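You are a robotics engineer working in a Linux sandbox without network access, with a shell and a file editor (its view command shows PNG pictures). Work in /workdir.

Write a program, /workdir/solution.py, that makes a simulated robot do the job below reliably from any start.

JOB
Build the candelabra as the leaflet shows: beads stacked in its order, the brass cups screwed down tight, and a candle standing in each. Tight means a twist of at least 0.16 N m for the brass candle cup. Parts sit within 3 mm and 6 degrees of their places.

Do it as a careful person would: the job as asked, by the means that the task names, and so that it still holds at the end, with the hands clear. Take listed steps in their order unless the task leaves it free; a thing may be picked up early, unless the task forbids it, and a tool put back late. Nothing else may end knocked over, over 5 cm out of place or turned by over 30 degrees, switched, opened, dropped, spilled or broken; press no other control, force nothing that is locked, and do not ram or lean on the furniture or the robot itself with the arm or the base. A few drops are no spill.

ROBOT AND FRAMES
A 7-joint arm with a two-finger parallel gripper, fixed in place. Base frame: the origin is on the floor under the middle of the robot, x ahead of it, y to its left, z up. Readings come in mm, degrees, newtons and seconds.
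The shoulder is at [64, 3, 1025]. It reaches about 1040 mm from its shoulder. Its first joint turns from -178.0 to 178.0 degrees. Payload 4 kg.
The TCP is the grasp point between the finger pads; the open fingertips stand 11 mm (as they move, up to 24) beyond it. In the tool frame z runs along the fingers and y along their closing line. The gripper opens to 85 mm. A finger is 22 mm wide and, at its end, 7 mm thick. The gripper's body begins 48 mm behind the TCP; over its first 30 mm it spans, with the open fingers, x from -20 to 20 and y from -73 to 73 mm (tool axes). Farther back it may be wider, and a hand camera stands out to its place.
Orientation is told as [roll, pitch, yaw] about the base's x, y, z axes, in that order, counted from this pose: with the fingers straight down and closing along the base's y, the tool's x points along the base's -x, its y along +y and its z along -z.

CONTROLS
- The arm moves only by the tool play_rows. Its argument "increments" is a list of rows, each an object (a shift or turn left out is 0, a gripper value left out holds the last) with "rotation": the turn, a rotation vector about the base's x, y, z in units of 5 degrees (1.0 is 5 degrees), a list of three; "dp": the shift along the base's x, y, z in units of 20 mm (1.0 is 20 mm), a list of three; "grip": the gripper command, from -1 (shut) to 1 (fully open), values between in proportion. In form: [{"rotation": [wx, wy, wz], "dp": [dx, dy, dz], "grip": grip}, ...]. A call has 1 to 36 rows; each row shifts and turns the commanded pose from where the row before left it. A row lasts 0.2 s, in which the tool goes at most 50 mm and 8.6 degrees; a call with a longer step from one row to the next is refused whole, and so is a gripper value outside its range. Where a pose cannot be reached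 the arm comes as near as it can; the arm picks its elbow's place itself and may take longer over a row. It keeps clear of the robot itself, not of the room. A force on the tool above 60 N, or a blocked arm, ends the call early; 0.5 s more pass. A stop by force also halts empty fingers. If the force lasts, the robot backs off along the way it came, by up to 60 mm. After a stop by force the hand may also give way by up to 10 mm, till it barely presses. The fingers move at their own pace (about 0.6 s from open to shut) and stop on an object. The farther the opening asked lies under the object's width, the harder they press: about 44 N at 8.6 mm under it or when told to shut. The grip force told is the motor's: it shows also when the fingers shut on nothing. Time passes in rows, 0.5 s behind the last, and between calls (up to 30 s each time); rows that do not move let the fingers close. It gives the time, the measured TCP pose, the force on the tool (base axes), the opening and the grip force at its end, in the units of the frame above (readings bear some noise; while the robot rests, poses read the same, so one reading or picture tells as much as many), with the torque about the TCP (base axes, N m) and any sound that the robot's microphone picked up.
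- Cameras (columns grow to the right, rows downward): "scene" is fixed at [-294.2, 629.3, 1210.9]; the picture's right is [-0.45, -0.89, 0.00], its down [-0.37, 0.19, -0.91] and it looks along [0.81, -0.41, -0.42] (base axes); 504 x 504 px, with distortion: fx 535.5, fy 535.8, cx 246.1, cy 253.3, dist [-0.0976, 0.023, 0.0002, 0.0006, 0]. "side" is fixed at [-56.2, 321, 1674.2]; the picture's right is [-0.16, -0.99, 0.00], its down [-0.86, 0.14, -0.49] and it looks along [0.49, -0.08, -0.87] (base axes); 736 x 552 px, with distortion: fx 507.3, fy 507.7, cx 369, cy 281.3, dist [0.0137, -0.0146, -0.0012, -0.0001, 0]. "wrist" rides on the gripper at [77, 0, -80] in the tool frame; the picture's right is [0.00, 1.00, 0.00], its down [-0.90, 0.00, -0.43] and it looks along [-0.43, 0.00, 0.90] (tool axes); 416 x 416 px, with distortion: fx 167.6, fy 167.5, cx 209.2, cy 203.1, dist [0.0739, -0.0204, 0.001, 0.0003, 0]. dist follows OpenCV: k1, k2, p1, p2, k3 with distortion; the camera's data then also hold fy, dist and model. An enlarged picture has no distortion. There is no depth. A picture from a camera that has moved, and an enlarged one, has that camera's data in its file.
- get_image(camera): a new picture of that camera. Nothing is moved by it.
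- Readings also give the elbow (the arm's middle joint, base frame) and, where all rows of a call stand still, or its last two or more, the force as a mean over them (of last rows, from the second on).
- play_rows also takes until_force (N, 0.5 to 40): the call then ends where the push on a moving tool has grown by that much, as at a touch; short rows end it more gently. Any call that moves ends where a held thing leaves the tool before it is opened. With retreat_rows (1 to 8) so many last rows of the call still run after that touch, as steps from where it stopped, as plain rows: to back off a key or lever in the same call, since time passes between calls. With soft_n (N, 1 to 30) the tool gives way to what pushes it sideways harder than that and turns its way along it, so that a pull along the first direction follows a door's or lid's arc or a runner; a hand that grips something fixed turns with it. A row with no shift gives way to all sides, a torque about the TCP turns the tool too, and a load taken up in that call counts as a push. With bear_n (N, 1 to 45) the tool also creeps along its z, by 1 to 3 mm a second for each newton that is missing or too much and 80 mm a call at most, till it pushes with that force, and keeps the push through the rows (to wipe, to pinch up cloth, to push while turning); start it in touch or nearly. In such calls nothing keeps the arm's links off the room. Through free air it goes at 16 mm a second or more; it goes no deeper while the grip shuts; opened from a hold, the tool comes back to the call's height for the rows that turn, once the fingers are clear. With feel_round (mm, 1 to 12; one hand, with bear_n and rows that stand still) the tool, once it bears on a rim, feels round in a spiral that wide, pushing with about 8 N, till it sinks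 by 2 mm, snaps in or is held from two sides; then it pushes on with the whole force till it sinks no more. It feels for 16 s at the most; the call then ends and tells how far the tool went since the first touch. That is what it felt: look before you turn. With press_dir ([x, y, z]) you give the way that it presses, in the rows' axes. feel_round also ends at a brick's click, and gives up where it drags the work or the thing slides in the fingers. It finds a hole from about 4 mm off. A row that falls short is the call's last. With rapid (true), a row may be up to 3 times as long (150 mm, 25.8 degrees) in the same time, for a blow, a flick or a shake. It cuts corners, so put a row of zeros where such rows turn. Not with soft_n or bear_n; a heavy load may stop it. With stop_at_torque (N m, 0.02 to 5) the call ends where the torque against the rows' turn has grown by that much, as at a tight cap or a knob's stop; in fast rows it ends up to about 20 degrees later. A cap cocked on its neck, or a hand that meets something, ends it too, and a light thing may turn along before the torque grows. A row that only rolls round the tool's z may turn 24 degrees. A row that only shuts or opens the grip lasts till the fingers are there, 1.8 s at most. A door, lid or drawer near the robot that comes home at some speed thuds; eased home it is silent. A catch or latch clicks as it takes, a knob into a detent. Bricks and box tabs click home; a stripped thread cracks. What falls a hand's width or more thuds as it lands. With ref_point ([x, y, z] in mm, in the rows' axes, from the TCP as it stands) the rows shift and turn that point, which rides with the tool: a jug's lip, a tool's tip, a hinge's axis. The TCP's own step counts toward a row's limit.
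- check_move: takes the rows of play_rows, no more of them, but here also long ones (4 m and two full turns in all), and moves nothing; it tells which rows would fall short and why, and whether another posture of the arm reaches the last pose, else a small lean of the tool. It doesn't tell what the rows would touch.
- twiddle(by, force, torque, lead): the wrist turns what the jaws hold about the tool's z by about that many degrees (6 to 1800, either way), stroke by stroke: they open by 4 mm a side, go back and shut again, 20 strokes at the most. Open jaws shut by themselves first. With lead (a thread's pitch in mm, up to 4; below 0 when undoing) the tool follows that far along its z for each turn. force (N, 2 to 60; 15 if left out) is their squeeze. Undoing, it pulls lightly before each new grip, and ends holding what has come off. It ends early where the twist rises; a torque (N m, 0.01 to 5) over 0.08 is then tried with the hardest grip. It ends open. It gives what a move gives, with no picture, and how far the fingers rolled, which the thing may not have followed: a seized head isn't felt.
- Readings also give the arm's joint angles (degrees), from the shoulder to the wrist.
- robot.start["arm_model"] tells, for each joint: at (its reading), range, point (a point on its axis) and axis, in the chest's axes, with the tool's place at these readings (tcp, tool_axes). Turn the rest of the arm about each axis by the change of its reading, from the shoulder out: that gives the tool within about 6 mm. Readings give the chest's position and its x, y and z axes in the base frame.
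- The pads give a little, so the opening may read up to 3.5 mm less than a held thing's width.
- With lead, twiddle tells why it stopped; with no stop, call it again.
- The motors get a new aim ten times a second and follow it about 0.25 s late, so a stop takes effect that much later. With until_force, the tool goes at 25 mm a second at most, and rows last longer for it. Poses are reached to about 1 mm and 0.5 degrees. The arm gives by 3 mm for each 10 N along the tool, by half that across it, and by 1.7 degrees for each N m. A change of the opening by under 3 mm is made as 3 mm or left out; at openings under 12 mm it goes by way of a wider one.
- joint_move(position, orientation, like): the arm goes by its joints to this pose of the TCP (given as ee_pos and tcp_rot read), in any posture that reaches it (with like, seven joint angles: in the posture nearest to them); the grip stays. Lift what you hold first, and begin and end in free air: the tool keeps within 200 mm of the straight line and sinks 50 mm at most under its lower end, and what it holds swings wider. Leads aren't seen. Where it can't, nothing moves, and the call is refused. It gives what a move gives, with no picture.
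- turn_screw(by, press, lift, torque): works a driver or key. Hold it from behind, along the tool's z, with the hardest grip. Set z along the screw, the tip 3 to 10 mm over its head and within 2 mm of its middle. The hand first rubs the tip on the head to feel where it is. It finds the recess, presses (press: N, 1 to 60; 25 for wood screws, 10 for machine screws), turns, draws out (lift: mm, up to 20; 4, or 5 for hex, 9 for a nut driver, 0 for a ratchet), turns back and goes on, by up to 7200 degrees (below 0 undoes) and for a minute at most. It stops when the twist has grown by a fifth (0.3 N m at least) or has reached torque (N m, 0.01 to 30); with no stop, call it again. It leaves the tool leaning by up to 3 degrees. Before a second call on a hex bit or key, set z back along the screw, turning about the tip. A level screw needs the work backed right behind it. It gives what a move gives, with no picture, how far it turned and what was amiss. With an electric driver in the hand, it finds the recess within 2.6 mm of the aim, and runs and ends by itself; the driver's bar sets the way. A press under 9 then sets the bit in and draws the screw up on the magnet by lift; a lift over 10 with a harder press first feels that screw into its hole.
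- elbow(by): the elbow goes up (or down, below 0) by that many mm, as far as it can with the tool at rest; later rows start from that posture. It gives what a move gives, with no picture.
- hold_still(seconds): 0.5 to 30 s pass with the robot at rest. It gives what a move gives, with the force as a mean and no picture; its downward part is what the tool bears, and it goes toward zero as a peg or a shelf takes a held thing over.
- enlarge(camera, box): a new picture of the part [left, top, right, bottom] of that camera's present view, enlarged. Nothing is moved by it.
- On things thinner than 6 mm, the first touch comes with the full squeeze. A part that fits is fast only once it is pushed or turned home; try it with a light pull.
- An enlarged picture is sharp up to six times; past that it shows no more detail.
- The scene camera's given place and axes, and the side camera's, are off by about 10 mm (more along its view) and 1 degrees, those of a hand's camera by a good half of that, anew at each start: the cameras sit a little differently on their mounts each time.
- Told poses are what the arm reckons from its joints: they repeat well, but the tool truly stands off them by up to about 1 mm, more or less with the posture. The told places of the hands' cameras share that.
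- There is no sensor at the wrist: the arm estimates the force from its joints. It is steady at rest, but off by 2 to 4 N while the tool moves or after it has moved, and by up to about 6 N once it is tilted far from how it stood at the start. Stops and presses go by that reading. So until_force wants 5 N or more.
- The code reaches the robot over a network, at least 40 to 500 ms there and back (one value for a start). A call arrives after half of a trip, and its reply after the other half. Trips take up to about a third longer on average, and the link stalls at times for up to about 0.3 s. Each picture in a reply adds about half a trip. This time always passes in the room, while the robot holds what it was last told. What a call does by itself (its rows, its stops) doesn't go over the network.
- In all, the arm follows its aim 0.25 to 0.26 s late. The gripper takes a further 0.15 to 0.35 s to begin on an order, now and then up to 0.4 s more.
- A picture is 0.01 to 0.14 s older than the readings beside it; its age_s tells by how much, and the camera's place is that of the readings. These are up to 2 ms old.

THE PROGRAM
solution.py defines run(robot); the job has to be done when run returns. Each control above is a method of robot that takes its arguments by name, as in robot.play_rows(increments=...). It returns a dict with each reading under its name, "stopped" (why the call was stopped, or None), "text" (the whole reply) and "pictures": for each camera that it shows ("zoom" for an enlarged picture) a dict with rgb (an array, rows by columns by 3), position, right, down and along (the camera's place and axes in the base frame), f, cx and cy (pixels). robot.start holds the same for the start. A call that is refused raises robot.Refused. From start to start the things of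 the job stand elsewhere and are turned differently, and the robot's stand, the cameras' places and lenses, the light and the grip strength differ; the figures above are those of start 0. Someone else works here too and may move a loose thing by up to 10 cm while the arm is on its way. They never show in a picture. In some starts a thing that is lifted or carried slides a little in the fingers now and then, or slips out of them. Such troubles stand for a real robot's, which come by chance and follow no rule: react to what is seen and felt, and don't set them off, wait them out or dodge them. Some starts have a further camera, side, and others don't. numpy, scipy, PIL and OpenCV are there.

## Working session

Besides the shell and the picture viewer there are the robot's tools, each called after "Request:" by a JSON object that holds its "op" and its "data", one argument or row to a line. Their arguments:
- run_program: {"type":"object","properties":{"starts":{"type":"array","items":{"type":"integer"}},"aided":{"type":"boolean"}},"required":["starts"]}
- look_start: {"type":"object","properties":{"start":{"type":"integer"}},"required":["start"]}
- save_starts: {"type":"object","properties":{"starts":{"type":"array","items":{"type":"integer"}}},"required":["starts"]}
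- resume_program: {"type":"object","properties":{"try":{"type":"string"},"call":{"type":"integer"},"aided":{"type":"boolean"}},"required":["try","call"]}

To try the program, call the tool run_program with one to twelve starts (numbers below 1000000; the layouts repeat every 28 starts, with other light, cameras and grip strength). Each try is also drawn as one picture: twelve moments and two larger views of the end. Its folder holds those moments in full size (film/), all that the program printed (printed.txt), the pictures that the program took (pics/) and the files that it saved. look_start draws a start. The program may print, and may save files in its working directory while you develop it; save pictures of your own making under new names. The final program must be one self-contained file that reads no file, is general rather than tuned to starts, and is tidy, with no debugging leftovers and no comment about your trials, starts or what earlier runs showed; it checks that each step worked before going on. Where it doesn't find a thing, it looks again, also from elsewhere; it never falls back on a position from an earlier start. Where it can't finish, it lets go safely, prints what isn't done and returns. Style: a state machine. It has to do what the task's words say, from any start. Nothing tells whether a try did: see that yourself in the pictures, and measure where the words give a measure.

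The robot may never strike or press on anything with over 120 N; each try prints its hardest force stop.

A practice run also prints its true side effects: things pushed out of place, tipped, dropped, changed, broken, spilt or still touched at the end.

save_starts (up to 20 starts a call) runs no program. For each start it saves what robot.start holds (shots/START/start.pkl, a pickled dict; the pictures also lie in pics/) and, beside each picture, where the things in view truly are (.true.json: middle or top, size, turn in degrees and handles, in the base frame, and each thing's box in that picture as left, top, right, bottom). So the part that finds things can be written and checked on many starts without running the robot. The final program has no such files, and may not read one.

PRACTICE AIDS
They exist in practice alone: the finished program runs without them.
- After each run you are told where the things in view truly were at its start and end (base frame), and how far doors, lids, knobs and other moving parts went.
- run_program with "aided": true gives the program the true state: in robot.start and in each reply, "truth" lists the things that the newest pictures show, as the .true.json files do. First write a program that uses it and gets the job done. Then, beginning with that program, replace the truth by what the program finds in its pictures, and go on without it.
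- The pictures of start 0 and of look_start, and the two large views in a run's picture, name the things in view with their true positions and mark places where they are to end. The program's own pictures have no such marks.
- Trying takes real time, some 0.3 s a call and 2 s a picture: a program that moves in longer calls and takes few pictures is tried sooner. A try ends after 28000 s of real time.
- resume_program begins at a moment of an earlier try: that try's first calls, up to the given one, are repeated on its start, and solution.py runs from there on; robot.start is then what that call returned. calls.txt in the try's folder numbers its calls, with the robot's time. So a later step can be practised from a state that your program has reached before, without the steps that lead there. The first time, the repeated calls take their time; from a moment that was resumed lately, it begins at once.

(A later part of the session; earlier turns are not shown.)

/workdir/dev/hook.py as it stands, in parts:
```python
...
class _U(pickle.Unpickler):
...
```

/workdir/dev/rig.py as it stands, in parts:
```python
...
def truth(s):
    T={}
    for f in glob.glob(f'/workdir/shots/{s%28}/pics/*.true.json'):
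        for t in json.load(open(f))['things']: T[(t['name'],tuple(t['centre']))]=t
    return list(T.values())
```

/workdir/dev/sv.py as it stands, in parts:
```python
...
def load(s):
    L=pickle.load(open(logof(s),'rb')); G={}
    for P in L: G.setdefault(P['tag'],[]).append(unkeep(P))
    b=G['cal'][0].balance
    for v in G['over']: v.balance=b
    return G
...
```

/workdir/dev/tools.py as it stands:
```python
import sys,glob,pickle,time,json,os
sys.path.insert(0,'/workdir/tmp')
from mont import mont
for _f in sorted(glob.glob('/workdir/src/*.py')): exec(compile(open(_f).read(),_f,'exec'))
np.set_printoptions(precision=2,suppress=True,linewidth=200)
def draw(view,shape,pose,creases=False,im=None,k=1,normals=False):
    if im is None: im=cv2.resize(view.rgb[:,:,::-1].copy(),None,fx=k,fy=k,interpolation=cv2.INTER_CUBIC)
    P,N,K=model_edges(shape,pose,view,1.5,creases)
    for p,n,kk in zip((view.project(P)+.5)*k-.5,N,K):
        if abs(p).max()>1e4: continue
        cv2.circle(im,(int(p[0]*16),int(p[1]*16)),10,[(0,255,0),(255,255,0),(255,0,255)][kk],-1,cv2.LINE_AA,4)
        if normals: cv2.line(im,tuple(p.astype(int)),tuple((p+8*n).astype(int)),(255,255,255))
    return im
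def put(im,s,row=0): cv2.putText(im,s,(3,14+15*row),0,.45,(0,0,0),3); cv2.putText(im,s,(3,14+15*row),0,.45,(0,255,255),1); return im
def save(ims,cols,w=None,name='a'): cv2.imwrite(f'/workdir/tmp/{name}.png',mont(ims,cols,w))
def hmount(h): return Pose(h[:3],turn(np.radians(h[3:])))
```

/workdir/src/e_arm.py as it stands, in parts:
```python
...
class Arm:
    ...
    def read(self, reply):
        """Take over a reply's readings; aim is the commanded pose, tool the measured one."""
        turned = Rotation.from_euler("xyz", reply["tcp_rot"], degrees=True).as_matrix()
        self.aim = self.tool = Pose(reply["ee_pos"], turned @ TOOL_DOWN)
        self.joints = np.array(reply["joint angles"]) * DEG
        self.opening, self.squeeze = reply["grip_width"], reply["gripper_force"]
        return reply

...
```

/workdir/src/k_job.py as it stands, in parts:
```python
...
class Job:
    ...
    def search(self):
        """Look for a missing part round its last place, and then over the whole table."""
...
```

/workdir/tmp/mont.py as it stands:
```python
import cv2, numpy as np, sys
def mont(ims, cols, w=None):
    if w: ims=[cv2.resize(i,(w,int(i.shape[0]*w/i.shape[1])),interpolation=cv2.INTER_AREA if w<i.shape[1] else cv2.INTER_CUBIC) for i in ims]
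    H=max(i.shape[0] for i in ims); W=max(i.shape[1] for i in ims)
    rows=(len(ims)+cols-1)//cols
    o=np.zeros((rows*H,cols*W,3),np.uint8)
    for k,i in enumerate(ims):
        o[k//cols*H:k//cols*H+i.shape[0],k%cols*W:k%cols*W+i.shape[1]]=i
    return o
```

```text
done: yellow ball on the short rod
done: pink ball on the tall rod
done: yellow cube on the medium rod
done: red disc on the short rod
[195] carry, green cube on the tall rod: it doesn't stay put in the fingers
done: green cube on the tall rod
done: blue disc on the medium rod
done: orange disc on the tall rod
done: white hexagon on the medium rod
done: blue ball on the tall rod
done: cup on the short rod
done: cup on the medium rod
done: cup on the tall rod
done: candle on the short rod
done: candle on the medium rod
done: candle on the tall rod
The candelabra is built.
t 1557.7 calls 624 cpu 115

start 6: the program ran to its end; ended at 1646 s after 641 calls; force stops 0; side effects: none; picture: runs/021_start6/film.png
truly, at the start (base frame, mm): candelabra base middle [629.0, 234.0, 827.0], turned -44.0 degrees; teal cone bead middle [786.0, -97.0, 761.0], turned 41.0 degrees; yellow ball bead middle [817.0, -38.0, 763.0], turned -134.0 degrees; red disc bead middle [340.0, 199.0, 757.0], turned 146.0 degrees; purple hexagon bead middle [897.0, 77.0, 759.0], turned -163.0 degrees; pink ball bead middle [401.0, 379.0, 763.0], turned 76.0 degrees; green cube bead middle [741.0, -30.0, 762.0], turned -145.0 degrees; orange disc bead middle [252.0, 432.0, 754.0], turned -77.0 degrees; blue ball bead middle [554.0, 193.0, 763.0], turned 128.0 degrees; red cone bead middle [612.0, -116.0, 757.0], turned -155.0 degrees; yellow cube bead middle [453.0, 96.0, 762.0], turned 125.0 degrees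; blue disc bead middle [539.0, -17.0, 757.0], turned 178.0 degrees; white hexagon bead middle [394.0, 499.0, 759.0], turned -53.0 degrees; candle middle [556.0, 81.0, 805.0], turned -44.0 degrees; candle middle [596.0, 42.0, 805.0], turned -44.0 degrees; candle middle [635.0, 4.0, 805.0], turned -44.0 degrees
truly, at the end (base frame, mm): candelabra base middle [630.0, 234.0, 827.0], turned -45.0 degrees; teal cone bead middle [559.0, 304.0, 793.0], turned 118.0 degrees; yellow ball bead middle [558.0, 304.0, 819.0], turned -109.0 degrees; red disc bead middle [559.0, 304.0, 841.0], turned -140.0 degrees; purple hexagon bead middle [630.0, 234.0, 791.0], turned -105.0 degrees; pink ball bead middle [629.0, 234.0, 815.0], turned 64.0 degrees; green cube bead middle [630.0, 234.0, 842.0], turned -136.0 degrees; orange disc bead middle [629.0, 233.0, 863.0], turned -168.0 degrees; blue ball bead middle [629.0, 233.0, 885.0], turned -108.0 degrees; red cone bead middle [701.0, 163.0, 793.0], turned 179.0 degrees; yellow cube bead middle [701.0, 163.0, 818.0], turned 135.0 degrees; blue disc bead middle [701.0, 163.0, 839.0], turned -155.0 degrees; white hexagon bead middle [701.0, 163.0, 857.0], turned -105.0 degrees; candle middle [559.0, 304.0, 915.0], turned -14.0 degrees; candle middle [701.0, 164.0, 933.0], turned -27.0 degrees; candle middle [629.0, 234.0, 965.0], turned -31.0 degrees
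done: teal cone on the short rod
done: purple hexagon on the tall rod
done: red cone on the medium rod
done: yellow ball on the short rod
done: pink ball on the tall rod
done: yellow cube on the medium rod
done: red disc on the short rod
done: green cube on the tall rod
[213] pick, blue disc on the medium rod: stopped in row 3: the held thing left the tool; the commanded pose is now the measured one
done: blue disc on the medium rod
done: orange disc on the tall rod
done: white hexagon on the medium rod
done: blue ball on the tall rod
[309] pick, cup on the short rod: it has been moved
done: cup on the short rod
done: cup on the medium rod
[436] pick, cup on the tall rod: stopped in row 3: the held thing left the tool; the commanded pose is now the measured one
done: cup on the tall rod
done: candle on the short rod
done: candle on the medium rod
done: candle on the tall rod
The candelabra is built.
t 1645.8 calls 641 cpu 138

start 10: the program ran to its end; ended at 1377 s after 686 calls; force stops 0; side effects: none; picture: runs/021_start10/film.png
truly, at the start (base frame, mm): candelabra base middle [601.0, 315.0, 827.0], turned -59.0 degrees; teal cone bead middle [497.0, 234.0, 761.0], turned -14.0 degrees; yellow ball bead middle [773.0, 155.0, 763.0], turned -29.0 degrees; red disc bead middle [337.0, 434.0, 757.0], turned -118.0 degrees; purple hexagon bead middle [715.0, 18.0, 759.0], turned 3.0 degrees; pink ball bead middle [132.0, 342.0, 754.0], turned 53.0 degrees; green cube bead middle [573.0, -80.0, 762.0], turned 170.0 degrees; orange disc bead middle [267.0, 651.0, 757.0], turned -43.0 degrees; blue ball bead middle [298.0, 271.0, 763.0], turned -141.0 degrees; red cone bead middle [590.0, 85.0, 761.0], turned -75.0 degrees; yellow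 cube bead middle [212.0, 541.0, 762.0], turned -6.0 degrees; blue disc bead middle [440.0, 85.0, 757.0], turned 52.0 degrees; white hexagon bead middle [149.0, 531.0, 759.0], turned -135.0 degrees; candle middle [437.0, 207.0, 805.0], turned -49.0 degrees; candle middle [473.0, 165.0, 805.0], turned -49.0 degrees; candle middle [509.0, 124.0, 805.0], turned -49.0 degrees
truly, at the end (base frame, mm): candelabra base middle [600.0, 314.0, 827.0], turned -60.0 degrees; teal cone bead middle [550.0, 400.0, 793.0], turned -30.0 degrees; yellow ball bead middle [550.0, 401.0, 819.0], turned 2.0 degrees; red disc bead middle [550.0, 401.0, 841.0], turned -135.0 degrees; purple hexagon bead middle [600.0, 315.0, 791.0], turned 60.0 degrees; pink ball bead middle [600.0, 315.0, 815.0], turned 12.0 degrees; green cube bead middle [600.0, 314.0, 842.0], turned -152.0 degrees; orange disc bead middle [600.0, 314.0, 863.0], turned -75.0 degrees; blue ball bead middle [600.0, 315.0, 885.0], turned -170.0 degrees; red cone bead middle [650.0, 228.0, 793.0], turned -62.0 degrees; yellow cube bead middle [650.0, 228.0, 818.0], turned 30.0 degrees; blue disc bead middle [650.0, 228.0, 839.0], turned 93.0 degrees; white hexagon bead middle [650.0, 228.0, 857.0], turned 180.0 degrees; candle middle [550.0, 401.0, 915.0], turned 0.0 degrees; candle middle [650.0, 228.0, 933.0], turned -106.0 degrees; candle middle [600.0, 315.0, 965.0], turned -31.0 degrees
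done: teal cone on the short rod
done: purple hexagon on the tall rod
done: red cone on the medium rod
done: yellow ball on the short rod
done: pink ball on the tall rod
done: yellow cube on the medium rod
done: red disc on the short rod
done: green cube on the tall rod
done: blue disc on the medium rod
done: orange disc on the tall rod
[248] look, white hexagon on the medium rod: it isn't where it was
[257] look, white hexagon on the medium rod: it isn't where it was
done: white hexagon on the medium rod
done: blue ball on the tall rod
done: cup on the short rod
done: cup on the medium rod
done: cup on the tall rod
done: candle on the short rod
[570] stand, candle on the medium rod: it doesn't go down into the cup
[578] stand, candle on the medium rod: it doesn't go down into the cup
[586] stand, candle on the medium rod: it doesn't go down into the cup
[594] stand, candle on the medium rod: it doesn't go down into the cup
[602] stand, candle on the medium rod: it doesn't go down into the cup
[610] stand, candle on the medium rod: it doesn't go down into the cup
[617] stand, candle on the medium rod: it stopped -5.6 mm into its way in
[625] stand, candle on the medium rod: it doesn't go down into the cup
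[633] stand, candle on the medium rod: it doesn't go down into the cup
[641] stand, candle on the medium rod: it doesn't go down into the cup
[648] stand, candle on the medium rod: it stopped -5.5 mm into its way in
done: candle on the medium rod
done: candle on the tall rod
The candelabra is built.
t 1376.9 calls 686 cpu 149

start 14: the program ran to its end; ended at 1389 s after 575 calls; force stops 0; side effects: none; picture: runs/021_start14/film.png
truly, at the start (base frame, mm): candelabra base middle [617.0, 357.0, 827.0], turned -45.0 degrees; teal cone bead middle [531.0, 306.0, 761.0], turned 125.0 degrees; yellow ball bead middle [813.0, 55.0, 763.0], turned 5.0 degrees; red disc bead middle [455.0, 214.0, 757.0], turned -63.0 degrees; purple hexagon bead middle [751.0, -98.0, 755.0], turned 129.0 degrees; pink ball bead middle [342.0, 428.0, 763.0], turned -75.0 degrees; green cube bead middle [752.0, 102.0, 762.0], turned 138.0 degrees; orange disc bead middle [486.0, 367.0, 757.0], turned -80.0 degrees; blue ball bead middle [442.0, 605.0, 763.0], turned 51.0 degrees; red cone bead middle [624.0, 39.0, 761.0], turned -150.0 degrees; yellow cube bead middle [267.0, 386.0, 762.0], turned 145.0 degrees; blue disc bead middle [754.0, 344.0, 757.0], turned -148.0 degrees; white hexagon bead middle [225.0, 545.0, 756.0], turned 70.0 degrees; candle middle [543.0, 205.0, 805.0], turned -45.0 degrees; candle middle [582.0, 166.0, 805.0], turned -45.0 degrees; candle middle [621.0, 127.0, 805.0], turned -45.0 degrees
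truly, at the end (base frame, mm): candelabra base middle [617.0, 357.0, 827.0], turned -45.0 degrees; teal cone bead middle [546.0, 428.0, 793.0], turned 95.0 degrees; yellow ball bead middle [546.0, 427.0, 819.0], turned 44.0 degrees; red disc bead middle [546.0, 428.0, 841.0], turned -46.0 degrees; purple hexagon bead middle [617.0, 357.0, 791.0], turned -165.0 degrees; pink ball bead middle [617.0, 357.0, 815.0], turned -129.0 degrees; green cube bead middle [616.0, 357.0, 842.0], turned 134.0 degrees; orange disc bead middle [616.0, 357.0, 863.0], turned -135.0 degrees; blue ball bead middle [616.0, 357.0, 885.0], turned 20.0 degrees; red cone bead middle [688.0, 286.0, 793.0], turned -126.0 degrees; yellow cube bead middle [687.0, 286.0, 818.0], turned 135.0 degrees; blue disc bead middle [687.0, 286.0, 839.0], turned -127.0 degrees; white hexagon bead middle [687.0, 286.0, 857.0], turned -46.0 degrees; candle middle [546.0, 427.0, 915.0], turned 1.0 degrees; candle middle [687.0, 286.0, 933.0], turned -32.0 degrees; candle middle [617.0, 357.0, 965.0], turned -32.0 degrees
done: teal cone on the short rod
done: purple hexagon on the tall rod
done: red cone on the medium rod
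done: yellow ball on the short rod
done: pink ball on the tall rod
done: yellow cube on the medium rod
done: red disc on the short rod
done: green cube on the tall rod
done: blue disc on the medium rod
done: orange disc on the tall rod
done: white hexagon on the medium rod
done: blue ball on the tall rod
done: cup on the short rod
done: cup on the medium rod
[452] pick, cup on the tall rod: it has been moved
done: cup on the tall rod
done: candle on the short rod
done: candle on the medium rod
done: candle on the tall rod
The candelabra is built.
t 1388.6 calls 575 cpu 122

start 15: the program ran to its end; ended at 243 s after 100 calls; force stops 0; side effects: none; picture: runs/021_start15/film.png
truly, at the start (base frame, mm): candelabra base middle [653.0, 322.0, 827.0], turned -45.0 degrees; teal cone bead middle [981.0, 62.0, 757.0], turned 138.0 degrees; yellow ball bead middle [899.0, 13.0, 763.0], turned 26.0 degrees; red disc bead middle [412.0, 409.0, 757.0], turned 3.0 degrees; purple hexagon bead middle [491.0, 173.0, 759.0], turned 164.0 degrees; pink ball bead middle [383.0, 308.0, 763.0], turned -104.0 degrees; green cube bead middle [793.0, 313.0, 762.0], turned 23.0 degrees; orange disc bead middle [485.0, 366.0, 757.0], turned -167.0 degrees; blue ball bead middle [324.0, 282.0, 756.0], turned 112.0 degrees; red cone bead middle [530.0, 75.0, 757.0], turned 171.0 degrees; yellow cube bead middle [598.0, 257.0, 762.0], turned 51.0 degrees; blue disc bead middle [810.0, 148.0, 757.0], turned 64.0 degrees; white hexagon bead middle [189.0, 420.0, 755.0], turned -44.0 degrees; candle middle [578.0, 170.0, 805.0], turned -45.0 degrees; candle middle [617.0, 131.0, 805.0], turned -45.0 degrees; candle middle [656.0, 92.0, 805.0], turned -45.0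 degrees
truly, at the end (base frame, mm): candelabra base middle [653.0, 322.0, 827.0], turned -45.0 degrees; teal cone bead middle [999.0, -30.0, 756.0], turned -106.0 degrees; yellow ball bead middle [899.0, 13.0, 763.0], turned 26.0 degrees; red disc bead middle [412.0, 409.0, 757.0], turned 3.0 degrees; purple hexagon bead middle [491.0, 173.0, 759.0], turned 164.0 degrees; pink ball bead middle [383.0, 308.0, 763.0], turned -104.0 degrees; green cube bead middle [793.0, 313.0, 762.0], turned 23.0 degrees; orange disc bead middle [485.0, 366.0, 757.0], turned -167.0 degrees; blue ball bead middle [324.0, 282.0, 756.0], turned 112.0 degrees; red cone bead middle [530.0, 75.0, 757.0], turned 171.0 degrees; yellow cube bead middle [598.0, 257.0, 762.0], turned 51.0 degrees; blue disc bead middle [810.0, 148.0, 757.0], turned 64.0 degrees; white hexagon bead middle [189.0, 420.0, 755.0], turned -44.0 degrees; candle middle [578.0, 170.0, 805.0], turned -45.0 degrees; candle middle [617.0, 131.0, 805.0], turned -45.0 degrees; candle middle [656.0, 92.0, 805.0], turned -45.0 degrees
[51] carry, teal cone on the short rod: stopped in row 4: the held thing left the tool; the commanded pose is now the measured one
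[59] pick, teal cone on the short rod: the hand can't get at it
[63] pick, teal cone on the short rod: the hand can't get at it
[67] pick, teal cone on the short rod: the hand can't get at it
[71] pick, teal cone on the short rod: the hand can't get at it
[75] pick, teal cone on the short rod: the hand can't get at it
[79] pick, teal cone on the short rod: the hand can't get at it
[83] pick, teal cone on the short rod: the hand can't get at it
[87] pick, teal cone on the short rod: the hand can't get at it
[91] pick, teal cone on the short rod: the hand can't get at it
[95] pick, teal cone on the short rod: the hand can't get at it
[99] pick, teal cone on the short rod: the hand can't get at it
Not done: teal cone on the short rod, purple hexagon on the tall rod, red cone on the medium rod, yellow ball on the short rod, pink ball on the tall rod, yellow cube on the medium rod, red disc on the short rod, green cube on the tall rod, blue disc on the medium rod, orange disc on the tall rod, white hexagon on the medium rod, blue ball on the tall rod, cup on the short rod, cup on the medium rod, cup on the tall rod, candle on the short rod, candle on the medium rod, candle on the tall rod
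t 242.9 calls 100 cpu 131

start 18: the program ran to its end; ended at 1358 s after 651 calls; force stops 0; side effects: none; picture: runs/021_start18/film.png
truly, at the start (base frame, mm): candelabra base middle [585.0, 383.0, 827.0], turned -44.0 degrees; teal cone bead middle [491.0, 87.0, 761.0], turned 140.0 degrees; yellow ball bead middle [553.0, 242.0, 763.0], turned 166.0 degrees; red disc bead middle [384.0, 163.0, 755.0], turned -165.0 degrees; purple hexagon bead middle [692.0, 119.0, 759.0], turned 156.0 degrees; pink ball bead middle [332.0, 450.0, 763.0], turned -7.0 degrees; green cube bead middle [892.0, 40.0, 757.0], turned 124.0 degrees; orange disc bead middle [381.0, 298.0, 757.0], turned -25.0 degrees; blue ball bead middle [290.0, 583.0, 763.0], turned 138.0 degrees; red cone bead middle [839.0, 108.0, 761.0], turned 148.0 degrees; yellow cube bead middle [463.0, 306.0, 762.0], turned -11.0 degrees; blue disc bead middle [754.0, 26.0, 757.0], turned -132.0 degrees; white hexagon bead middle [141.0, 443.0, 759.0], turned -101.0 degrees; candle middle [508.0, 170.0, 805.0], turned -45.0 degrees; candle middle [547.0, 131.0, 805.0], turned -45.0 degrees; candle middle [585.0, 92.0, 805.0], turned -45.0 degrees
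truly, at the end (base frame, mm): candelabra base middle [586.0, 383.0, 827.0], turned -44.0 degrees; teal cone bead middle [514.0, 452.0, 793.0], turned -156.0 degrees; yellow ball bead middle [514.0, 451.0, 819.0], turned 177.0 degrees; red disc bead middle [514.0, 452.0, 841.0], turned 167.0 degrees; purple hexagon bead middle [586.0, 383.0, 791.0], turned -164.0 degrees; pink ball bead middle [586.0, 383.0, 815.0], turned -51.0 degrees; green cube bead middle [586.0, 383.0, 842.0], turned 46.0 degrees; orange disc bead middle [586.0, 383.0, 863.0], turned -23.0 degrees; blue ball bead middle [586.0, 383.0, 885.0], turned 107.0 degrees; red cone bead middle [658.0, 314.0, 793.0], turned 171.0 degrees; yellow cube bead middle [658.0, 314.0, 818.0], turned -44.0 degrees; blue disc bead middle [658.0, 314.0, 839.0], turned -84.0 degrees; white hexagon bead middle [658.0, 314.0, 857.0], turned 76.0 degrees; candle middle [514.0, 452.0, 915.0], turned 0.0 degrees; candle middle [658.0, 313.0, 933.0], turned -31.0 degrees; candle middle [586.0, 382.0, 965.0], turned -31.0 degrees
done: teal cone on the short rod
done: purple hexagon on the tall rod
done: red cone on the medium rod
done: yellow ball on the short rod
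done: pink ball on the tall rod
done: yellow cube on the medium rod
done: red disc on the short rod
done: green cube on the tall rod
done: blue disc on the medium rod
done: orange disc on the tall rod
[260] carry, white hexagon on the medium rod: stopped in row 5: the held thing left the tool; the commanded pose is now the measured one
[281] thread, white hexagon on the medium rod: it stopped 3.0 mm into its way in
done: white hexagon on the medium rod
done: blue ball on the tall rod
done: cup on the short rod
done: cup on the medium rod
done: cup on the tall rod
done: candle on the short rod
done: candle on the medium rod
done: candle on the tall rod
The candelabra is built.
t 1358.0 calls 651 cpu 136

start 19: the program ran to its end; ended at 978 s after 523 calls; force stops 0; side effects: none; picture: runs/021_start19/film.png
truly, at the start (base frame, mm): candelabra base middle [539.0, 589.0, 825.0], turned 129.0 degrees; teal cone bead middle [757.0, 303.0, 761.0], turned 20.0 degrees; yellow ball bead middle [786.0, 194.0, 763.0], turned 22.0 degrees; red disc bead middle [196.0, 449.0, 757.0], turned -7.0 degrees; purple hexagon bead middle [694.0, 194.0, 759.0], turned 6.0 degrees; pink ball bead middle [344.0, 505.0, 763.0], turned 8.0 degrees; green cube bead middle [660.0, 286.0, 762.0], turned -57.0 degrees; orange disc bead middle [247.0, 643.0, 757.0], turned -62.0 degrees; blue ball bead middle [308.0, 407.0, 763.0], turned 5.0 degrees; red cone bead middle [707.0, 78.0, 761.0], turned 96.0 degrees; yellow cube bead middle [113.0, 480.0, 755.0], turned 140.0 degrees; blue disc bead middle [457.0, 438.0, 757.0], turned -138.0 degrees; white hexagon bead middle [269.0, 346.0, 756.0], turned -59.0 degrees; candle middle [472.0, 276.0, 805.0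], turned -45.0 degrees; candle middle [511.0, 237.0, 805.0], turned -45.0 degrees; candle middle [550.0, 198.0, 805.0], turned -45.0 degrees
truly, at the end (base frame, mm): candelabra base middle [540.0, 591.0, 825.0], turned 129.0 degrees; teal cone bead middle [599.0, 509.0, 792.0], turned 46.0 degrees; yellow ball bead middle [602.0, 513.0, 818.0], turned 46.0 degrees; red disc bead middle [606.0, 515.0, 839.0], turned 43.0 degrees; purple hexagon bead middle [535.0, 587.0, 789.0], turned -51.0 degrees; pink ball bead middle [538.0, 590.0, 812.0], turned -53.0 degrees; green cube bead middle [542.0, 593.0, 839.0], turned 39.0 degrees; orange disc bead middle [545.0, 596.0, 860.0], turned -103.0 degrees; blue ball bead middle [548.0, 599.0, 881.0], turned 68.0 degrees; red cone bead middle [473.0, 664.0, 789.0], turned 170.0 degrees; yellow cube bead middle [476.0, 667.0, 814.0], turned 40.0 degrees; blue disc bead middle [479.0, 670.0, 835.0], turned -145.0 degrees; white hexagon bead middle [481.0, 672.0, 852.0], turned 129.0 degrees; candle middle [472.0, 276.0, 805.0], turned -45.0 degrees; candle middle [511.0, 237.0, 805.0], turned -45.0 degrees; candle middle [550.0, 198.0, 805.0], turned -45.0 degrees
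done: teal cone on the short rod
done: purple hexagon on the tall rod
done: red cone on the medium rod
done: yellow ball on the short rod
done: pink ball on the tall rod
done: yellow cube on the medium rod
done: red disc on the short rod
[195] pick, green cube on the tall rod: it has been moved
[200] look, green cube on the tall rod: it has been moved
[216] thread, green cube on the tall rod: it stopped 2.1 mm into its way in
done: green cube on the tall rod
done: blue disc on the medium rod
done: orange disc on the tall rod
done: white hexagon on the medium rod
done: blue ball on the tall rod
[401] mount, cup on the short rod: it stopped -1.2 mm into its way in
[408] mount, cup on the short rod: it stopped -1.3 mm into its way in
[415] mount, cup on the short rod: it stopped 0.2 mm into its way in
[463] screw, cup on the short rod: it isn't on the rod
[500] pick, cup on the short rod: the hand met something on the way in
[506] pick, cup on the short rod: the hand can't get at it
[510] pick, cup on the short rod: the hand can't get at it
[514] pick, cup on the short rod: the hand can't get at it
[518] pick, cup on the short rod: the hand can't get at it
[522] pick, cup on the short rod: the hand can't get at it
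Not done: cup on the short rod, cup on the medium rod, cup on the tall rod, candle on the short rod, candle on the medium rod, candle on the tall rod
t 977.8 calls 523 cpu 185

start 23: the program ran to its end; ended at 484 s after 194 calls; force stops 0; side effects: none; picture: runs/021_start23/film.png
truly, at the start (base frame, mm): candelabra base middle [501.0, 366.0, 827.0], turned 141.0 degrees; teal cone bead middle [431.0, 257.0, 761.0], turned 61.0 degrees; yellow ball bead middle [735.0, 90.0, 763.0], turned 130.0 degrees; red disc bead middle [196.0, 635.0, 755.0], turned 24.0 degrees; purple hexagon bead middle [775.0, 139.0, 759.0], turned -22.0 degrees; pink ball bead middle [304.0, 599.0, 763.0], turned 9.0 degrees; green cube bead middle [707.0, 230.0, 762.0], turned -83.0 degrees; orange disc bead middle [100.0, 487.0, 757.0], turned 141.0 degrees; blue ball bead middle [134.0, 546.0, 763.0], turned 166.0 degrees; red cone bead middle [518.0, 218.0, 761.0], turned 59.0 degrees; yellow cube bead middle [323.0, 132.0, 755.0], turned -43.0 degrees; blue disc bead middle [553.0, -42.0, 757.0], turned -77.0 degrees; white hexagon bead middle [333.0, 366.0, 759.0], turned -169.0 degrees; candle middle [418.0, 195.0, 805.0], turned -43.0 degrees; candle middle [458.0, 157.0, 805.0], turned -43.0 degrees; candle middle [499.0, 120.0, 805.0], turned -43.0 degrees
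truly, at the end (base frame, mm): candelabra base middle [501.0, 366.0, 827.0], turned 141.0 degrees; teal cone bead middle [578.0, 303.0, 793.0], turned 53.0 degrees; yellow ball bead middle [579.0, 303.0, 819.0], turned 162.0 degrees; red disc bead middle [196.0, 635.0, 755.0], turned 24.0 degrees; purple hexagon bead middle [502.0, 365.0, 791.0], turned 23.0 degrees; pink ball bead middle [501.0, 366.0, 815.0], turned -9.0 degrees; green cube bead middle [707.0, 230.0, 762.0], turned -83.0 degrees; orange disc bead middle [100.0, 487.0, 757.0], turned 141.0 degrees; blue ball bead middle [134.0, 546.0, 763.0], turned 166.0 degrees; red cone bead middle [424.0, 428.0, 793.0], turned 85.0 degrees; yellow cube bead middle [323.0, 132.0, 755.0], turned -43.0 degrees; blue disc bead middle [553.0, -42.0, 757.0], turned -77.0 degrees; white hexagon bead middle [333.0, 366.0, 759.0], turned -169.0 degrees; candle middle [418.0, 195.0, 805.0], turned -43.0 degrees; candle middle [458.0, 157.0, 805.0], turned -43.0 degrees; candle middle [499.0, 120.0, 805.0], turned -43.0 degrees
done: teal cone on the short rod
done: purple hexagon on the tall rod
done: red cone on the medium rod
done: yellow ball on the short rod
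done: pink ball on the tall rod
[149] pick, yellow cube on the medium rod: the hand can't get at it
[153] pick, yellow cube on the medium rod: the hand can't get at it
[157] pick, yellow cube on the medium rod: the hand can't get at it
[161] pick, yellow cube on the medium rod: the hand can't get at it
[165] pick, yellow cube on the medium rod: the hand can't get at it
[169] pick, yellow cube on the medium rod: the hand can't get at it
[173] pick, yellow cube on the medium rod: the hand can't get at it
[177] pick, yellow cube on the medium rod: the hand can't get at it
[181] pick, yellow cube on the medium rod: the hand can't get at it
[185] pick, yellow cube on the medium rod: the hand can't get at it
[189] pick, yellow cube on the medium rod: the hand can't get at it
[193] pick, yellow cube on the medium rod: the hand can't get at it
Not done: yellow cube on the medium rod, red disc on the short rod, green cube on the tall rod, blue disc on the medium rod, orange disc on the tall rod, white hexagon on the medium rod, blue ball on the tall rod, cup on the short rod, cup on the medium rod, cup on the tall rod, candle on the short rod, candle on the medium rod, candle on the tall rod
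t 484.2 calls 194 cpu 243

start 24: the program ran to its end; ended at 1252 s after 542 calls; force stops 0; side effects: none; picture: runs/021_start24/film.png
truly, at the start (base frame, mm): candelabra base middle [606.0, 249.0, 827.0], turned -43.0 degrees; teal cone bead middle [795.0, -89.0, 761.0], turned -74.0 degrees; yellow ball bead middle [872.0, -36.0, 763.0], turned -150.0 degrees; red disc bead middle [265.0, 204.0, 752.0], turned -8.0 degrees; purple hexagon bead middle [817.0, 34.0, 759.0], turned 135.0 degrees; pink ball bead middle [427.0, 347.0, 763.0], turned 84.0 degrees; green cube bead middle [855.0, 113.0, 762.0], turned -63.0 degrees; orange disc bead middle [331.0, 530.0, 757.0], turned -115.0 degrees; blue ball bead middle [601.0, 378.0, 763.0], turned 162.0 degrees; red cone bead middle [678.0, -142.0, 761.0], turned 148.0 degrees; yellow cube bead middle [214.0, 410.0, 762.0], turned 14.0 degrees; blue disc bead middle [691.0, 36.0, 757.0], turned 37.0 degrees; white hexagon bead middle [197.0, 288.0, 758.0], turned 130.0 degrees; candle middle [538.0, 94.0, 805.0], turned -43.0 degrees; candle middle [578.0, 57.0, 805.0], turned -43.0 degrees; candle middle [618.0, 19.0, 805.0], turned -43.0 degrees
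truly, at the end (base frame, mm): candelabra base middle [606.0, 249.0, 827.0], turned -43.0 degrees; teal cone bead middle [533.0, 317.0, 793.0], turned -43.0 degrees; yellow ball bead middle [534.0, 317.0, 819.0], turned -109.0 degrees; red disc bead middle [534.0, 317.0, 841.0], turned -16.0 degrees; purple hexagon bead middle [606.0, 249.0, 791.0], turned -164.0 degrees; pink ball bead middle [606.0, 249.0, 815.0], turned 61.0 degrees; green cube bead middle [606.0, 248.0, 842.0], turned -44.0 degrees; orange disc bead middle [606.0, 248.0, 863.0], turned -119.0 degrees; blue ball bead middle [606.0, 249.0, 885.0], turned 136.0 degrees; red cone bead middle [679.0, 180.0, 793.0], turned -144.0 degrees; yellow cube bead middle [679.0, 180.0, 818.0], turned -44.0 degrees; blue disc bead middle [679.0, 180.0, 839.0], turned -5.0 degrees; white hexagon bead middle [679.0, 180.0, 857.0], turned -44.0 degrees; candle middle [533.0, 317.0, 915.0], turned -14.0 degrees; candle middle [679.0, 180.0, 933.0], turned -29.0 degrees; candle middle [606.0, 248.0, 965.0], turned -13.0 degrees
done: teal cone on the short rod
done: purple hexagon on the tall rod
done: red cone on the medium rod
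done: yellow ball on the short rod
done: pink ball on the tall rod
done: yellow cube on the medium rod
done: red disc on the short rod
done: green cube on the tall rod
done: blue disc on the medium rod
done: orange disc on the tall rod
done: white hexagon on the medium rod
done: blue ball on the tall rod
done: cup on the short rod
done: cup on the medium rod
done: cup on the tall rod
done: candle on the short rod
done: candle on the medium rod
done: candle on the tall rod
The candelabra is built.
t 1252.1 calls 542 cpu 111
```

```bash
cd /workdir; cat > dev/lg.sh <<'EOF'
#!/bin/bash
# lg.sh run from to : compact log lines between call numbers
awk -v a=$2 -v b=$3 '/^#/{n=substr($1,2)+0} n>=a&&n<=b' /workdir/runs/$1/log.txt | grep -v "cpu\| picture " | sed -e "s/{'mean force[^}]*}//; s/play_rows //; s/ M=\[[^]]*\]//; s/stopped in row/row/; s/{'stopped': //" | cut -c1-${4:-190}
EOF
chmod +x dev/lg.sh; for s in 0 1 3 5 6 10 14 18 24; do echo "$s g=$(grep -o ' g=[0-9.]*' runs/021_start$s/log.txt | cut -d= -f2 | sort -n | tail -1)"; awk '/--- screw/{printf "\n   "} /\. twist/{printf "%d/%d ", $4,$3; T=$5} /--- let_go cup/{if(T)printf " = %d", T; T=0}' runs/021_start$s/log.txt; echo; done
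```

```text
0 g=44.5

   225/225 225/225 225/225 225/225 225/225 225/225 32/32 16/225 57/225 1/225  = 1457
   225/225 225/225 129/225 225/225 225/225 225/225 127/127 80/225 3/225  = 1466
   225/225 225/225 225/225 225/225 225/225 225/225 32/32 35/225 54/225 0/225  = 1471
1 g=21.0

   225/225 225/225 225/225 225/225 225/225 225/225 32/32 82/225 0/225  = 1465
   135/135 135/135 135/135 135/135 135/135 135/135 135/135 135/135 135/135 135/135 32/32 84/135 8/135 0/135  = 1475
   225/225 225/225 225/225 225/225 225/225 225/225 32/32 178/225 0/225  = 1561
3 g=38.8

   135/135 135/135 135/135 135/135 69/135 125/135 135/135 135/135 135/135 135/135 107/107 76/135 0/135  = 1459
   225/225 225/225 225/225 225/225 225/225 225/225 32/32 76/225 4/225  = 1463
   225/225 225/225 225/225 60/225 225/225 111/225 225/225 85/85 91/225 0/225  = 1474
5 g=41.5

   150/150 150/150 95/150 150/150 150/150 150/150 150/150 104/150 21/150 150/150 91/109 74/150 20/150 2/150  = 1461
   120/120 120/120 120/120 64/120 120/120 120/120 120/120 120/120 120/120 120/120 116/120 120/120 87/120 1/120  = 1469
   120/120 120/120 120/120 120/120 120/120 120/120 11/120 120/120 120/120 88/120 120/120 120/120 37/81 81/120 53/120 0/120  = 1473
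6 g=35.5

   225/225 225/225 225/225 225/225 225/225 225/225 32/32 46/225 28/225 1/225  = 1458
   225/225 225/225 225/225 225/225 225/225 225/225 32/32 9/225 75/225 3/225  = 1471
   143/225 43/225 27/225 1/225  = 215
   225/225 225/225 225/225 225/225 15/225 8/225 39/225 115/225 135/225 21/225 10/225 3/225  = 1466
10 g=30.7

   225/225 225/225 225/225 225/225 225/225 225/225 32/32 64/225 7/225  = 1454
   225/225 225/225 225/225 225/225 225/225 225/225 32/32 87/225 0/225  = 1470
   225/225 225/225 225/225 225/225 225/225 225/225 32/32 64/225 17/225 0/225  = 1464
14 g=28.4

   14/225 7/225  = 21
   225/225 225/225 225/225 225/225 97/225 123/225 26/225 30/225 225/225 33/225 0/225  = 1458
   225/225 225/225 225/225 225/225 225/225 225/225 32/32 31/225 3/225  = 1417
   225/225 225/225 225/225 225/225 225/225 225/225 32/32 55/225 28/225 0/225  = 1467
18 g=33.8

   225/225 225/225 225/225 225/225 225/225 225/225 32/32 14/225 60/225 0/225  = 1457
   60/60 60/60 60/60 60/60 60/60 60/60 60/60 60/60 60/60 60/60 60/60 60/60 60/60 60/60 60/60 60/60 60/60 60/60 60/60 60/60 60/60 60/60 60/60 60/60 6/60 5/60  = 1451
   225/225 225/225 225/225 225/225 225/225 225/225 32/32 101/225 0/225  = 1484
24 g=22.6

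   225/225 32/225 225/225 44/225 225/225 225/225 225/225 179/179 66/225 6/225  = 1454
   225/225 225/225 225/225 225/225 225/225 225/225 32/32 29/225 49/225 0/225  = 1461
   225/225 225/225 225/225 225/225 225/225 225/225 32/32 58/225 66/225 1/225  = 1509
```

```bash
cd /workdir; dev/lg.sh 021_start10 555 580; dev/lg.sh 021_start10 640 660
```

```text
#555 14 t=1182.2 p=[473.2, 165.9, 929.2] r=[0.3, -0.2, 175.6] F=[1.6, -0.5, 0.9] w=38.4 g=0.0 q=[32, 26, 15, 97, -7, 59, -19]  
  . confirm 0.88 [473.12 165.49 805.46] [ 0.08  0.22  0.29  0.32 -0.22 -0.  ]
#557 1 t=1183.3 p=[473.1, 165.6, 929.7] r=[-0.2, -0.1, 176.1] F=[0.9, -0.6, 0.5] w=38.4 g=0.0 q=[32, 25, 14, 97, -7, 58, -18]  
#558 22 t=1188.3 p=[473.1, 164.7, 843.7] r=[-0.2, -0.1, 176.1] F=[0.7, 0.0, 0.6] w=38.0 g=0.0 q=[30, 33, 12, 104, -10, 45, -16]  {'until_force': 9.0}
#559 1 t=1189.6 p=[473.1, 164.8, 844.0] r=[-0.2, -0.1, 176.2] F=[0.9, 0.0, 1.0] w=22.1 g=29.4 q=[30, 33, 12, 104, -10, 45, -16]  
#560 3 t=1190.8 p=[472.6, 165.3, 879.3] r=[-0.2, -0.1, 176.2] F=[-0.1, -0.8, -1.3] w=22.1 g=29.3 q=[31, 29, 13, 102, -9, 50, -17]  
--- carry candle on the medium rod (call 560, t 1190.8)
#561 12 t=1194.2 p=[652.6, 229.3, 1013.6] r=[0.0, 0.1, -164.4] F=[1.4, 0.7, 0.7] w=22.1 g=29.5 q=[24, 50, 11, 36, -8, 95, -2]  
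  . held 42.48 0.67 [-0.25 -0.11 -0.13  0.12  0.06 -0.  ] 48.94 0.83 [ 3.49  0.06 -5.61  0.3  -2.49  0.  ]
  . base [-0.28  0.33 -0.11 -0.01 -0.   -0.11]
#564 1 t=1196.0 p=[646.4, 228.3, 1005.3] r=[0.2, 2.6, -164.4] F=[0.9, -1.6, -1.8] w=22.1 g=30.1 q=[25, 46, 11, 45, -8, 87, -2]  
  . held 45.66 0.8 [ 0.37  0.12  0.15  0.08 -0.53  0.  ] 47.06 0.81 [ 0.26  0.11  0.6   0.08 -0.44  0.  ]
  . base [ 0.04  0.18  0.12 -0.01 -0.   -0.1 ]
--- stand candle on the medium rod (call 566, t 1196.0)
#567 2 t=1197.8 p=[646.4, 228.0, 988.9] r=[0.5, 3.2, -164.5] F=[1.8, -0.8, -0.4] w=22.1 g=29.4 q=[26, 45, 11, 49, -7, 83, -2]  
#568 1 t=1198.6 p=[646.7, 227.6, 989.0] r=[0.2, 3.1, -164.5] F=[2.8, 0.0, -0.3] w=22.1 g=29.5 q=[26, 45, 11, 49, -7, 83, -2]  
#569 11 t=1201.6 p=[646.8, 227.5, 978.0] r=[0.2, 3.3, -164.5] F=[3.1, -0.1, 1.7] w=22.1 g=29.8 q=[26, 45, 11, 51, -7, 81, -2]  {'until_force': 6.0}
  . entered 7.17
#570 11 t=1204.2 p=[647.0, 227.4, 972.0] r=[0.2, 3.3, -164.5] F=[3.0, -0.5, -0.4] w=22.1 g=30.0 q=[26, 45, 11, 52, -7, 80, -2] 'row 10: the force on the tool changed by as much as was ask'} 
  . stood 7.13
!!! it doesn't go down into the cup
--- recover candle on the medium rod (call 570, t 1204.2)
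#571 4 t=1205.8 p=[645.3, 227.2, 1049.8] r=[0.7, 2.1, -164.5] F=[0.4, -1.7, -0.9] w=22.1 g=30.2 q=[25, 46, 11, 36, -7, 96, -3]  
--- carry candle on the medium rod (call 571, t 1205.8)
#572 3 t=1207.4 p=[644.9, 227.6, 1004.9] r=[0.4, 2.7, -164.5] F=[2.2, -1.5, -0.2] w=22.1 g=30.3 q=[25, 45, 10, 46, -7, 86, -2]  
  . held 47.76 0.83 [ 0.3  -0.03  0.08 -0.12  0.93 -0.  ] 46.82 0.84 [ 0.19 -0.03  0.42 -0.11  1.1   0.  ]
  . base [-0.07  0.48 -0.   -0.01 -0.01 -0.13]
--- stand candle on the medium rod (call 574, t 1207.4)
#575 2 t=1209.2 p=[646.4, 227.9, 990.5] r=[0.5, 2.1, -164.5] F=[2.4, -1.6, 1.5] w=22.1 g=30.2 q=[25, 46, 10, 47, -7, 85, -2]  
#576 1 t=1210.0 p=[647.2, 228.2, 990.0] r=[0.4, 1.9, -164.5] F=[3.0, -1.9, 2.8] w=22.1 g=29.7 q=[25, 47, 10, 46, -7, 86, -2]  
#577 11 t=1212.9 p=[647.4, 228.5, 976.2] r=[0.5, 2.0, -164.6] F=[5.0, 0.0, 0.2] w=22.1 g=29.7 q=[25, 47, 10, 49, -7, 83, -2]  {'until_force': 6.0}
  . entered 9.17
#578 10 t=1215.1 p=[647.2, 228.6, 972.2] r=[0.6, 2.3, -164.6] F=[4.1, -0.7, 0.8] w=22.1 g=29.9 q=[26, 46, 10, 50, -7, 82, -2] 'row 8: the force on the tool changed by as much as was aske'} {
  . stood 7.13
!!! it doesn't go down into the cup
--- recover candle on the medium rod (call 578, t 1215.1)
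#579 4 t=1216.7 p=[644.9, 228.0, 1050.0] r=[-0.4, 1.4, -164.1] F=[0.1, -0.3, 1.0] w=22.1 g=29.8 q=[24, 47, 10, 34, -7, 98, -2]  
--- carry candle on the medium rod (call 579, t 1216.7)
#580 3 t=1218.3 p=[645.6, 227.5, 1005.5] r=[-0.2, 1.9, -164.1] F=[1.4, -0.1, -3.2] w=22.1 g=29.8 q=[24, 46, 9, 44, -7, 88, -2]  
#640 11 t=1303.7 p=[647.3, 229.4, 978.7] r=[-0.1, -4.7, 149.6] F=[3.4, -2.3, 0.9] w=22.1 g=29.8 q=[22, 52, 8, 37, -10, 94, -48]  {'until_force': 6.0}
  . entered 7.29
#641 11 t=1306.1 p=[647.8, 229.4, 972.0] r=[0.0, -4.9, 149.5] F=[3.1, -2.8, 2.2] w=22.1 g=30.4 q=[22, 52, 8, 38, -10, 93, -48] 'row 9: the force on the tool changed by as much as was aske'} 
  . stood 6.31
!!! it doesn't go down into the cup
--- recover candle on the medium rod (call 641, t 1306.1)
#642 4 t=1307.5 p=[644.8, 232.4, 1051.1] r=[0.1, -5.3, 150.5] F=[1.1, -0.6, -1.7] w=22.1 g=29.6 q=[20, 56, 8, 15, -11, 113, -50]  
--- carry candle on the medium rod (call 642, t 1307.5)
#643 5 t=1309.5 p=[645.2, 232.8, 1005.7] r=[-0.1, -5.0, 135.6] F=[0.7, -1.1, -2.6] w=22.1 g=30.0 q=[22, 51, 9, 34, -12, 97, -62]  
  . held 55.3 0.79 [0.32 0.08 0.1  0.02 1.25 0.  ] 59.95 0.72 [-1.09  0.08  2.06 -0.01  2.68 -0.01]
  . base [-1.16 -0.33  0.08 -0.01 -0.01 -0.6 ]
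--- stand candle on the medium rod (call 645, t 1309.5)
#646 2 t=1311.2 p=[646.2, 232.2, 991.7] r=[-0.2, -6.3, 135.6] F=[0.2, -1.6, 1.5] w=22.1 g=30.0 q=[21, 52, 8, 36, -12, 96, -61]  
#647 1 t=1312.0 p=[646.6, 232.2, 991.8] r=[0.3, -6.5, 134.8] F=[-0.2, -0.6, 4.8] w=22.1 g=30.4 q=[21, 52, 9, 35, -12, 97, -62]  
#648 11 t=1313.8 p=[647.6, 231.7, 991.8] r=[0.2, -6.7, 134.8] F=[1.1, -1.8, 0.0] w=22.1 g=30.1 q=[21, 52, 8, 34, -13, 97, -62] 'row 6: the force on the tool changed by as much as was aske'} 
  . entered -5.49
!!! it stopped -5.5 mm into its way in
--- recover candle on the medium rod (call 648, t 1313.8)
#649 3 t=1315.2 p=[647.4, 229.7, 1050.3] r=[0.2, -5.8, 134.8] F=[1.1, -0.5, -1.0] w=22.1 g=30.0 q=[20, 55, 9, 19, -13, 110, -64]  
--- carry candle on the medium rod (call 649, t 1315.2)
#650 21 t=1320.3 p=[649.5, 224.4, 1007.0] r=[0.3, -5.9, -90.4] F=[0.1, -0.5, -0.8] w=22.1 g=30.1 q=[22, 51, -4, 34, 8, 97, 66]  
  . held 48.62 0.8 [ 0.04 -0.16  0.05 -0.16  0.15  0.02] 60.85 0.77 [-2.03 -0.16  2.79 -0.11  1.93 -0.  ]
  . base [-1.22  0.4  -0.45 -0.01 -0.   -0.56]
#653 25 t=1327.0 p=[649.2, 228.8, 1009.1] r=[0.0, -7.8, 120.3] F=[-0.4, -2.8, -1.2] w=22.1 g=29.9 q=[20, 51, 11, 34, -16, 97, -75]  
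  . held 52.8 0.62 [ 0.15  0.2   0.07 -0.07 -0.1   0.01] 59.81 0.69 [-1.06  0.23  1.54 -0.04  1.05  0.01]
  . base [-1.5  -0.58  0.11 -0.   -0.01 -0.58]
--- stand candle on the medium rod (call 655, t 1327.0)
#656 2 t=1328.7 p=[649.5, 226.1, 993.9] r=[0.1, -7.9, 120.3] F=[0.5, -2.1, -1.3] w=22.1 g=29.6 q=[20, 51, 11, 38, -16, 94, -74]  
#657 1 t=1329.6 p=[649.4, 227.4, 992.8] r=[-0.3, -8.2, 119.9] F=[0.9, -0.9, -0.9] w=22.1 g=30.1 q=[20, 50, 11, 39, -16, 94, -74]  
#658 10 t=1332.2 p=[650.2, 226.8, 980.6] r=[-0.3, -8.1, 119.9] F=[1.5, -1.8, -0.7] w=22.1 g=29.8 q=[20, 50, 11, 41, -16, 91, -74]  {'until_force': 6.0}
  . entered 8.28
#659 10 t=1335.1 p=[650.5, 226.5, 971.4] r=[-0.3, -8.2, 119.9] F=[1.8, -0.6, 0.4] w=22.1 g=29.9 q=[20, 51, 11, 42, -16, 90, -73] 'row 10: the force on the tool changed by as much as was ask'
  . stood 2.82
--- let_go candle on the medium rod (call 659, t 1335.1)
#660 1 t=1336.3 p=[650.5, 226.6, 971.3] r=[-0.3, -8.2, 119.9] F=[1.6, -0.6, 0.2] w=33.6 g=0.0 q=[20, 51, 11, 42, -16, 90, -73]  
```

```bash
cd /workdir/dev; cat > rl.py <<'EOF'
"""load things from a dev run"""
from tools import *
exec(open('/workdir/dev/hook.py').read().split('def _hook')[0])
def views(run,tag=''):
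    for f in sorted(glob.glob(f'/workdir/runs/{run}/v/*.pkl')):
        v=_U(open(f,'rb')).load()
        if v.tag.startswith(tag): v.rgb=cv2.imdecode(v.rgb,1); v.n=int(f[-8:-4]); yield v
def view(run,n):
    v=_loadview(f'/workdir/runs/{run}/v/{n:04d}.pkl'); v.n=n; return v
def snap(run,n,name=''):
    f=sorted(glob.glob(f'/workdir/runs/{run}/s/{n:04d}_{name}*.pkl'))[0]
    return _U(open(f,'rb')).load()[0]
def things(v):
    t=v.truth
    if isinstance(t,dict): t=t.get('things',t)
    return t or []
_l0=_loadview
def _loadview(path):
    if not os.path.exists(path):
        import re; k=re.search(r'runs/([^/]+)/v/(\d+)',path)
        path=f'/workdir/runs/{k[1]}/v/{k[2]}.pkl' if k else CUR[0]+path[-11:]
    return _l0(path)
CUR=['']
EOF
cat > t14.py <<'EOF'
from rl import *
v=next(views('021_start10','carry')); print(v.truth if not isinstance(v.truth,list) else v.truth[:2]); 
import pickletools
s=open(sorted(glob.glob('/workdir/runs/021_start10/s/*_pick.pkl'))[0],'rb').read(); i=s.find(b'.pkl'); print(s[i-80:i+4])
EOF
python t14.py
```

```text
[{'name': 'candelabra base', 'centre': [601.0, 315.0, 827.0], 'size': [310.0, 80.0, 157.0], 'yaw': -59.0, 'tilt': 0, 'foot_top_z': [749.0, 906.0]}, {'name': 'teal cone bead', 'centre': [551.0, 400.0, 888.0], 'size': [44.0, 44.0, 24.0], 'yaw': -29.0, 'tilt': 1, 'foot_top_z': [876.0, 901.0]}]
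b'\x94bh\xbfh\xc1ub\x8c\x04step\x94jq\x02\x00\x00j{\x02\x00\x00h\xf3\x8c\x05views\x94]\x94((\x8c\x04view\x94\x8c$/workdir/runs/021_start10/v/0044.pkl'
```

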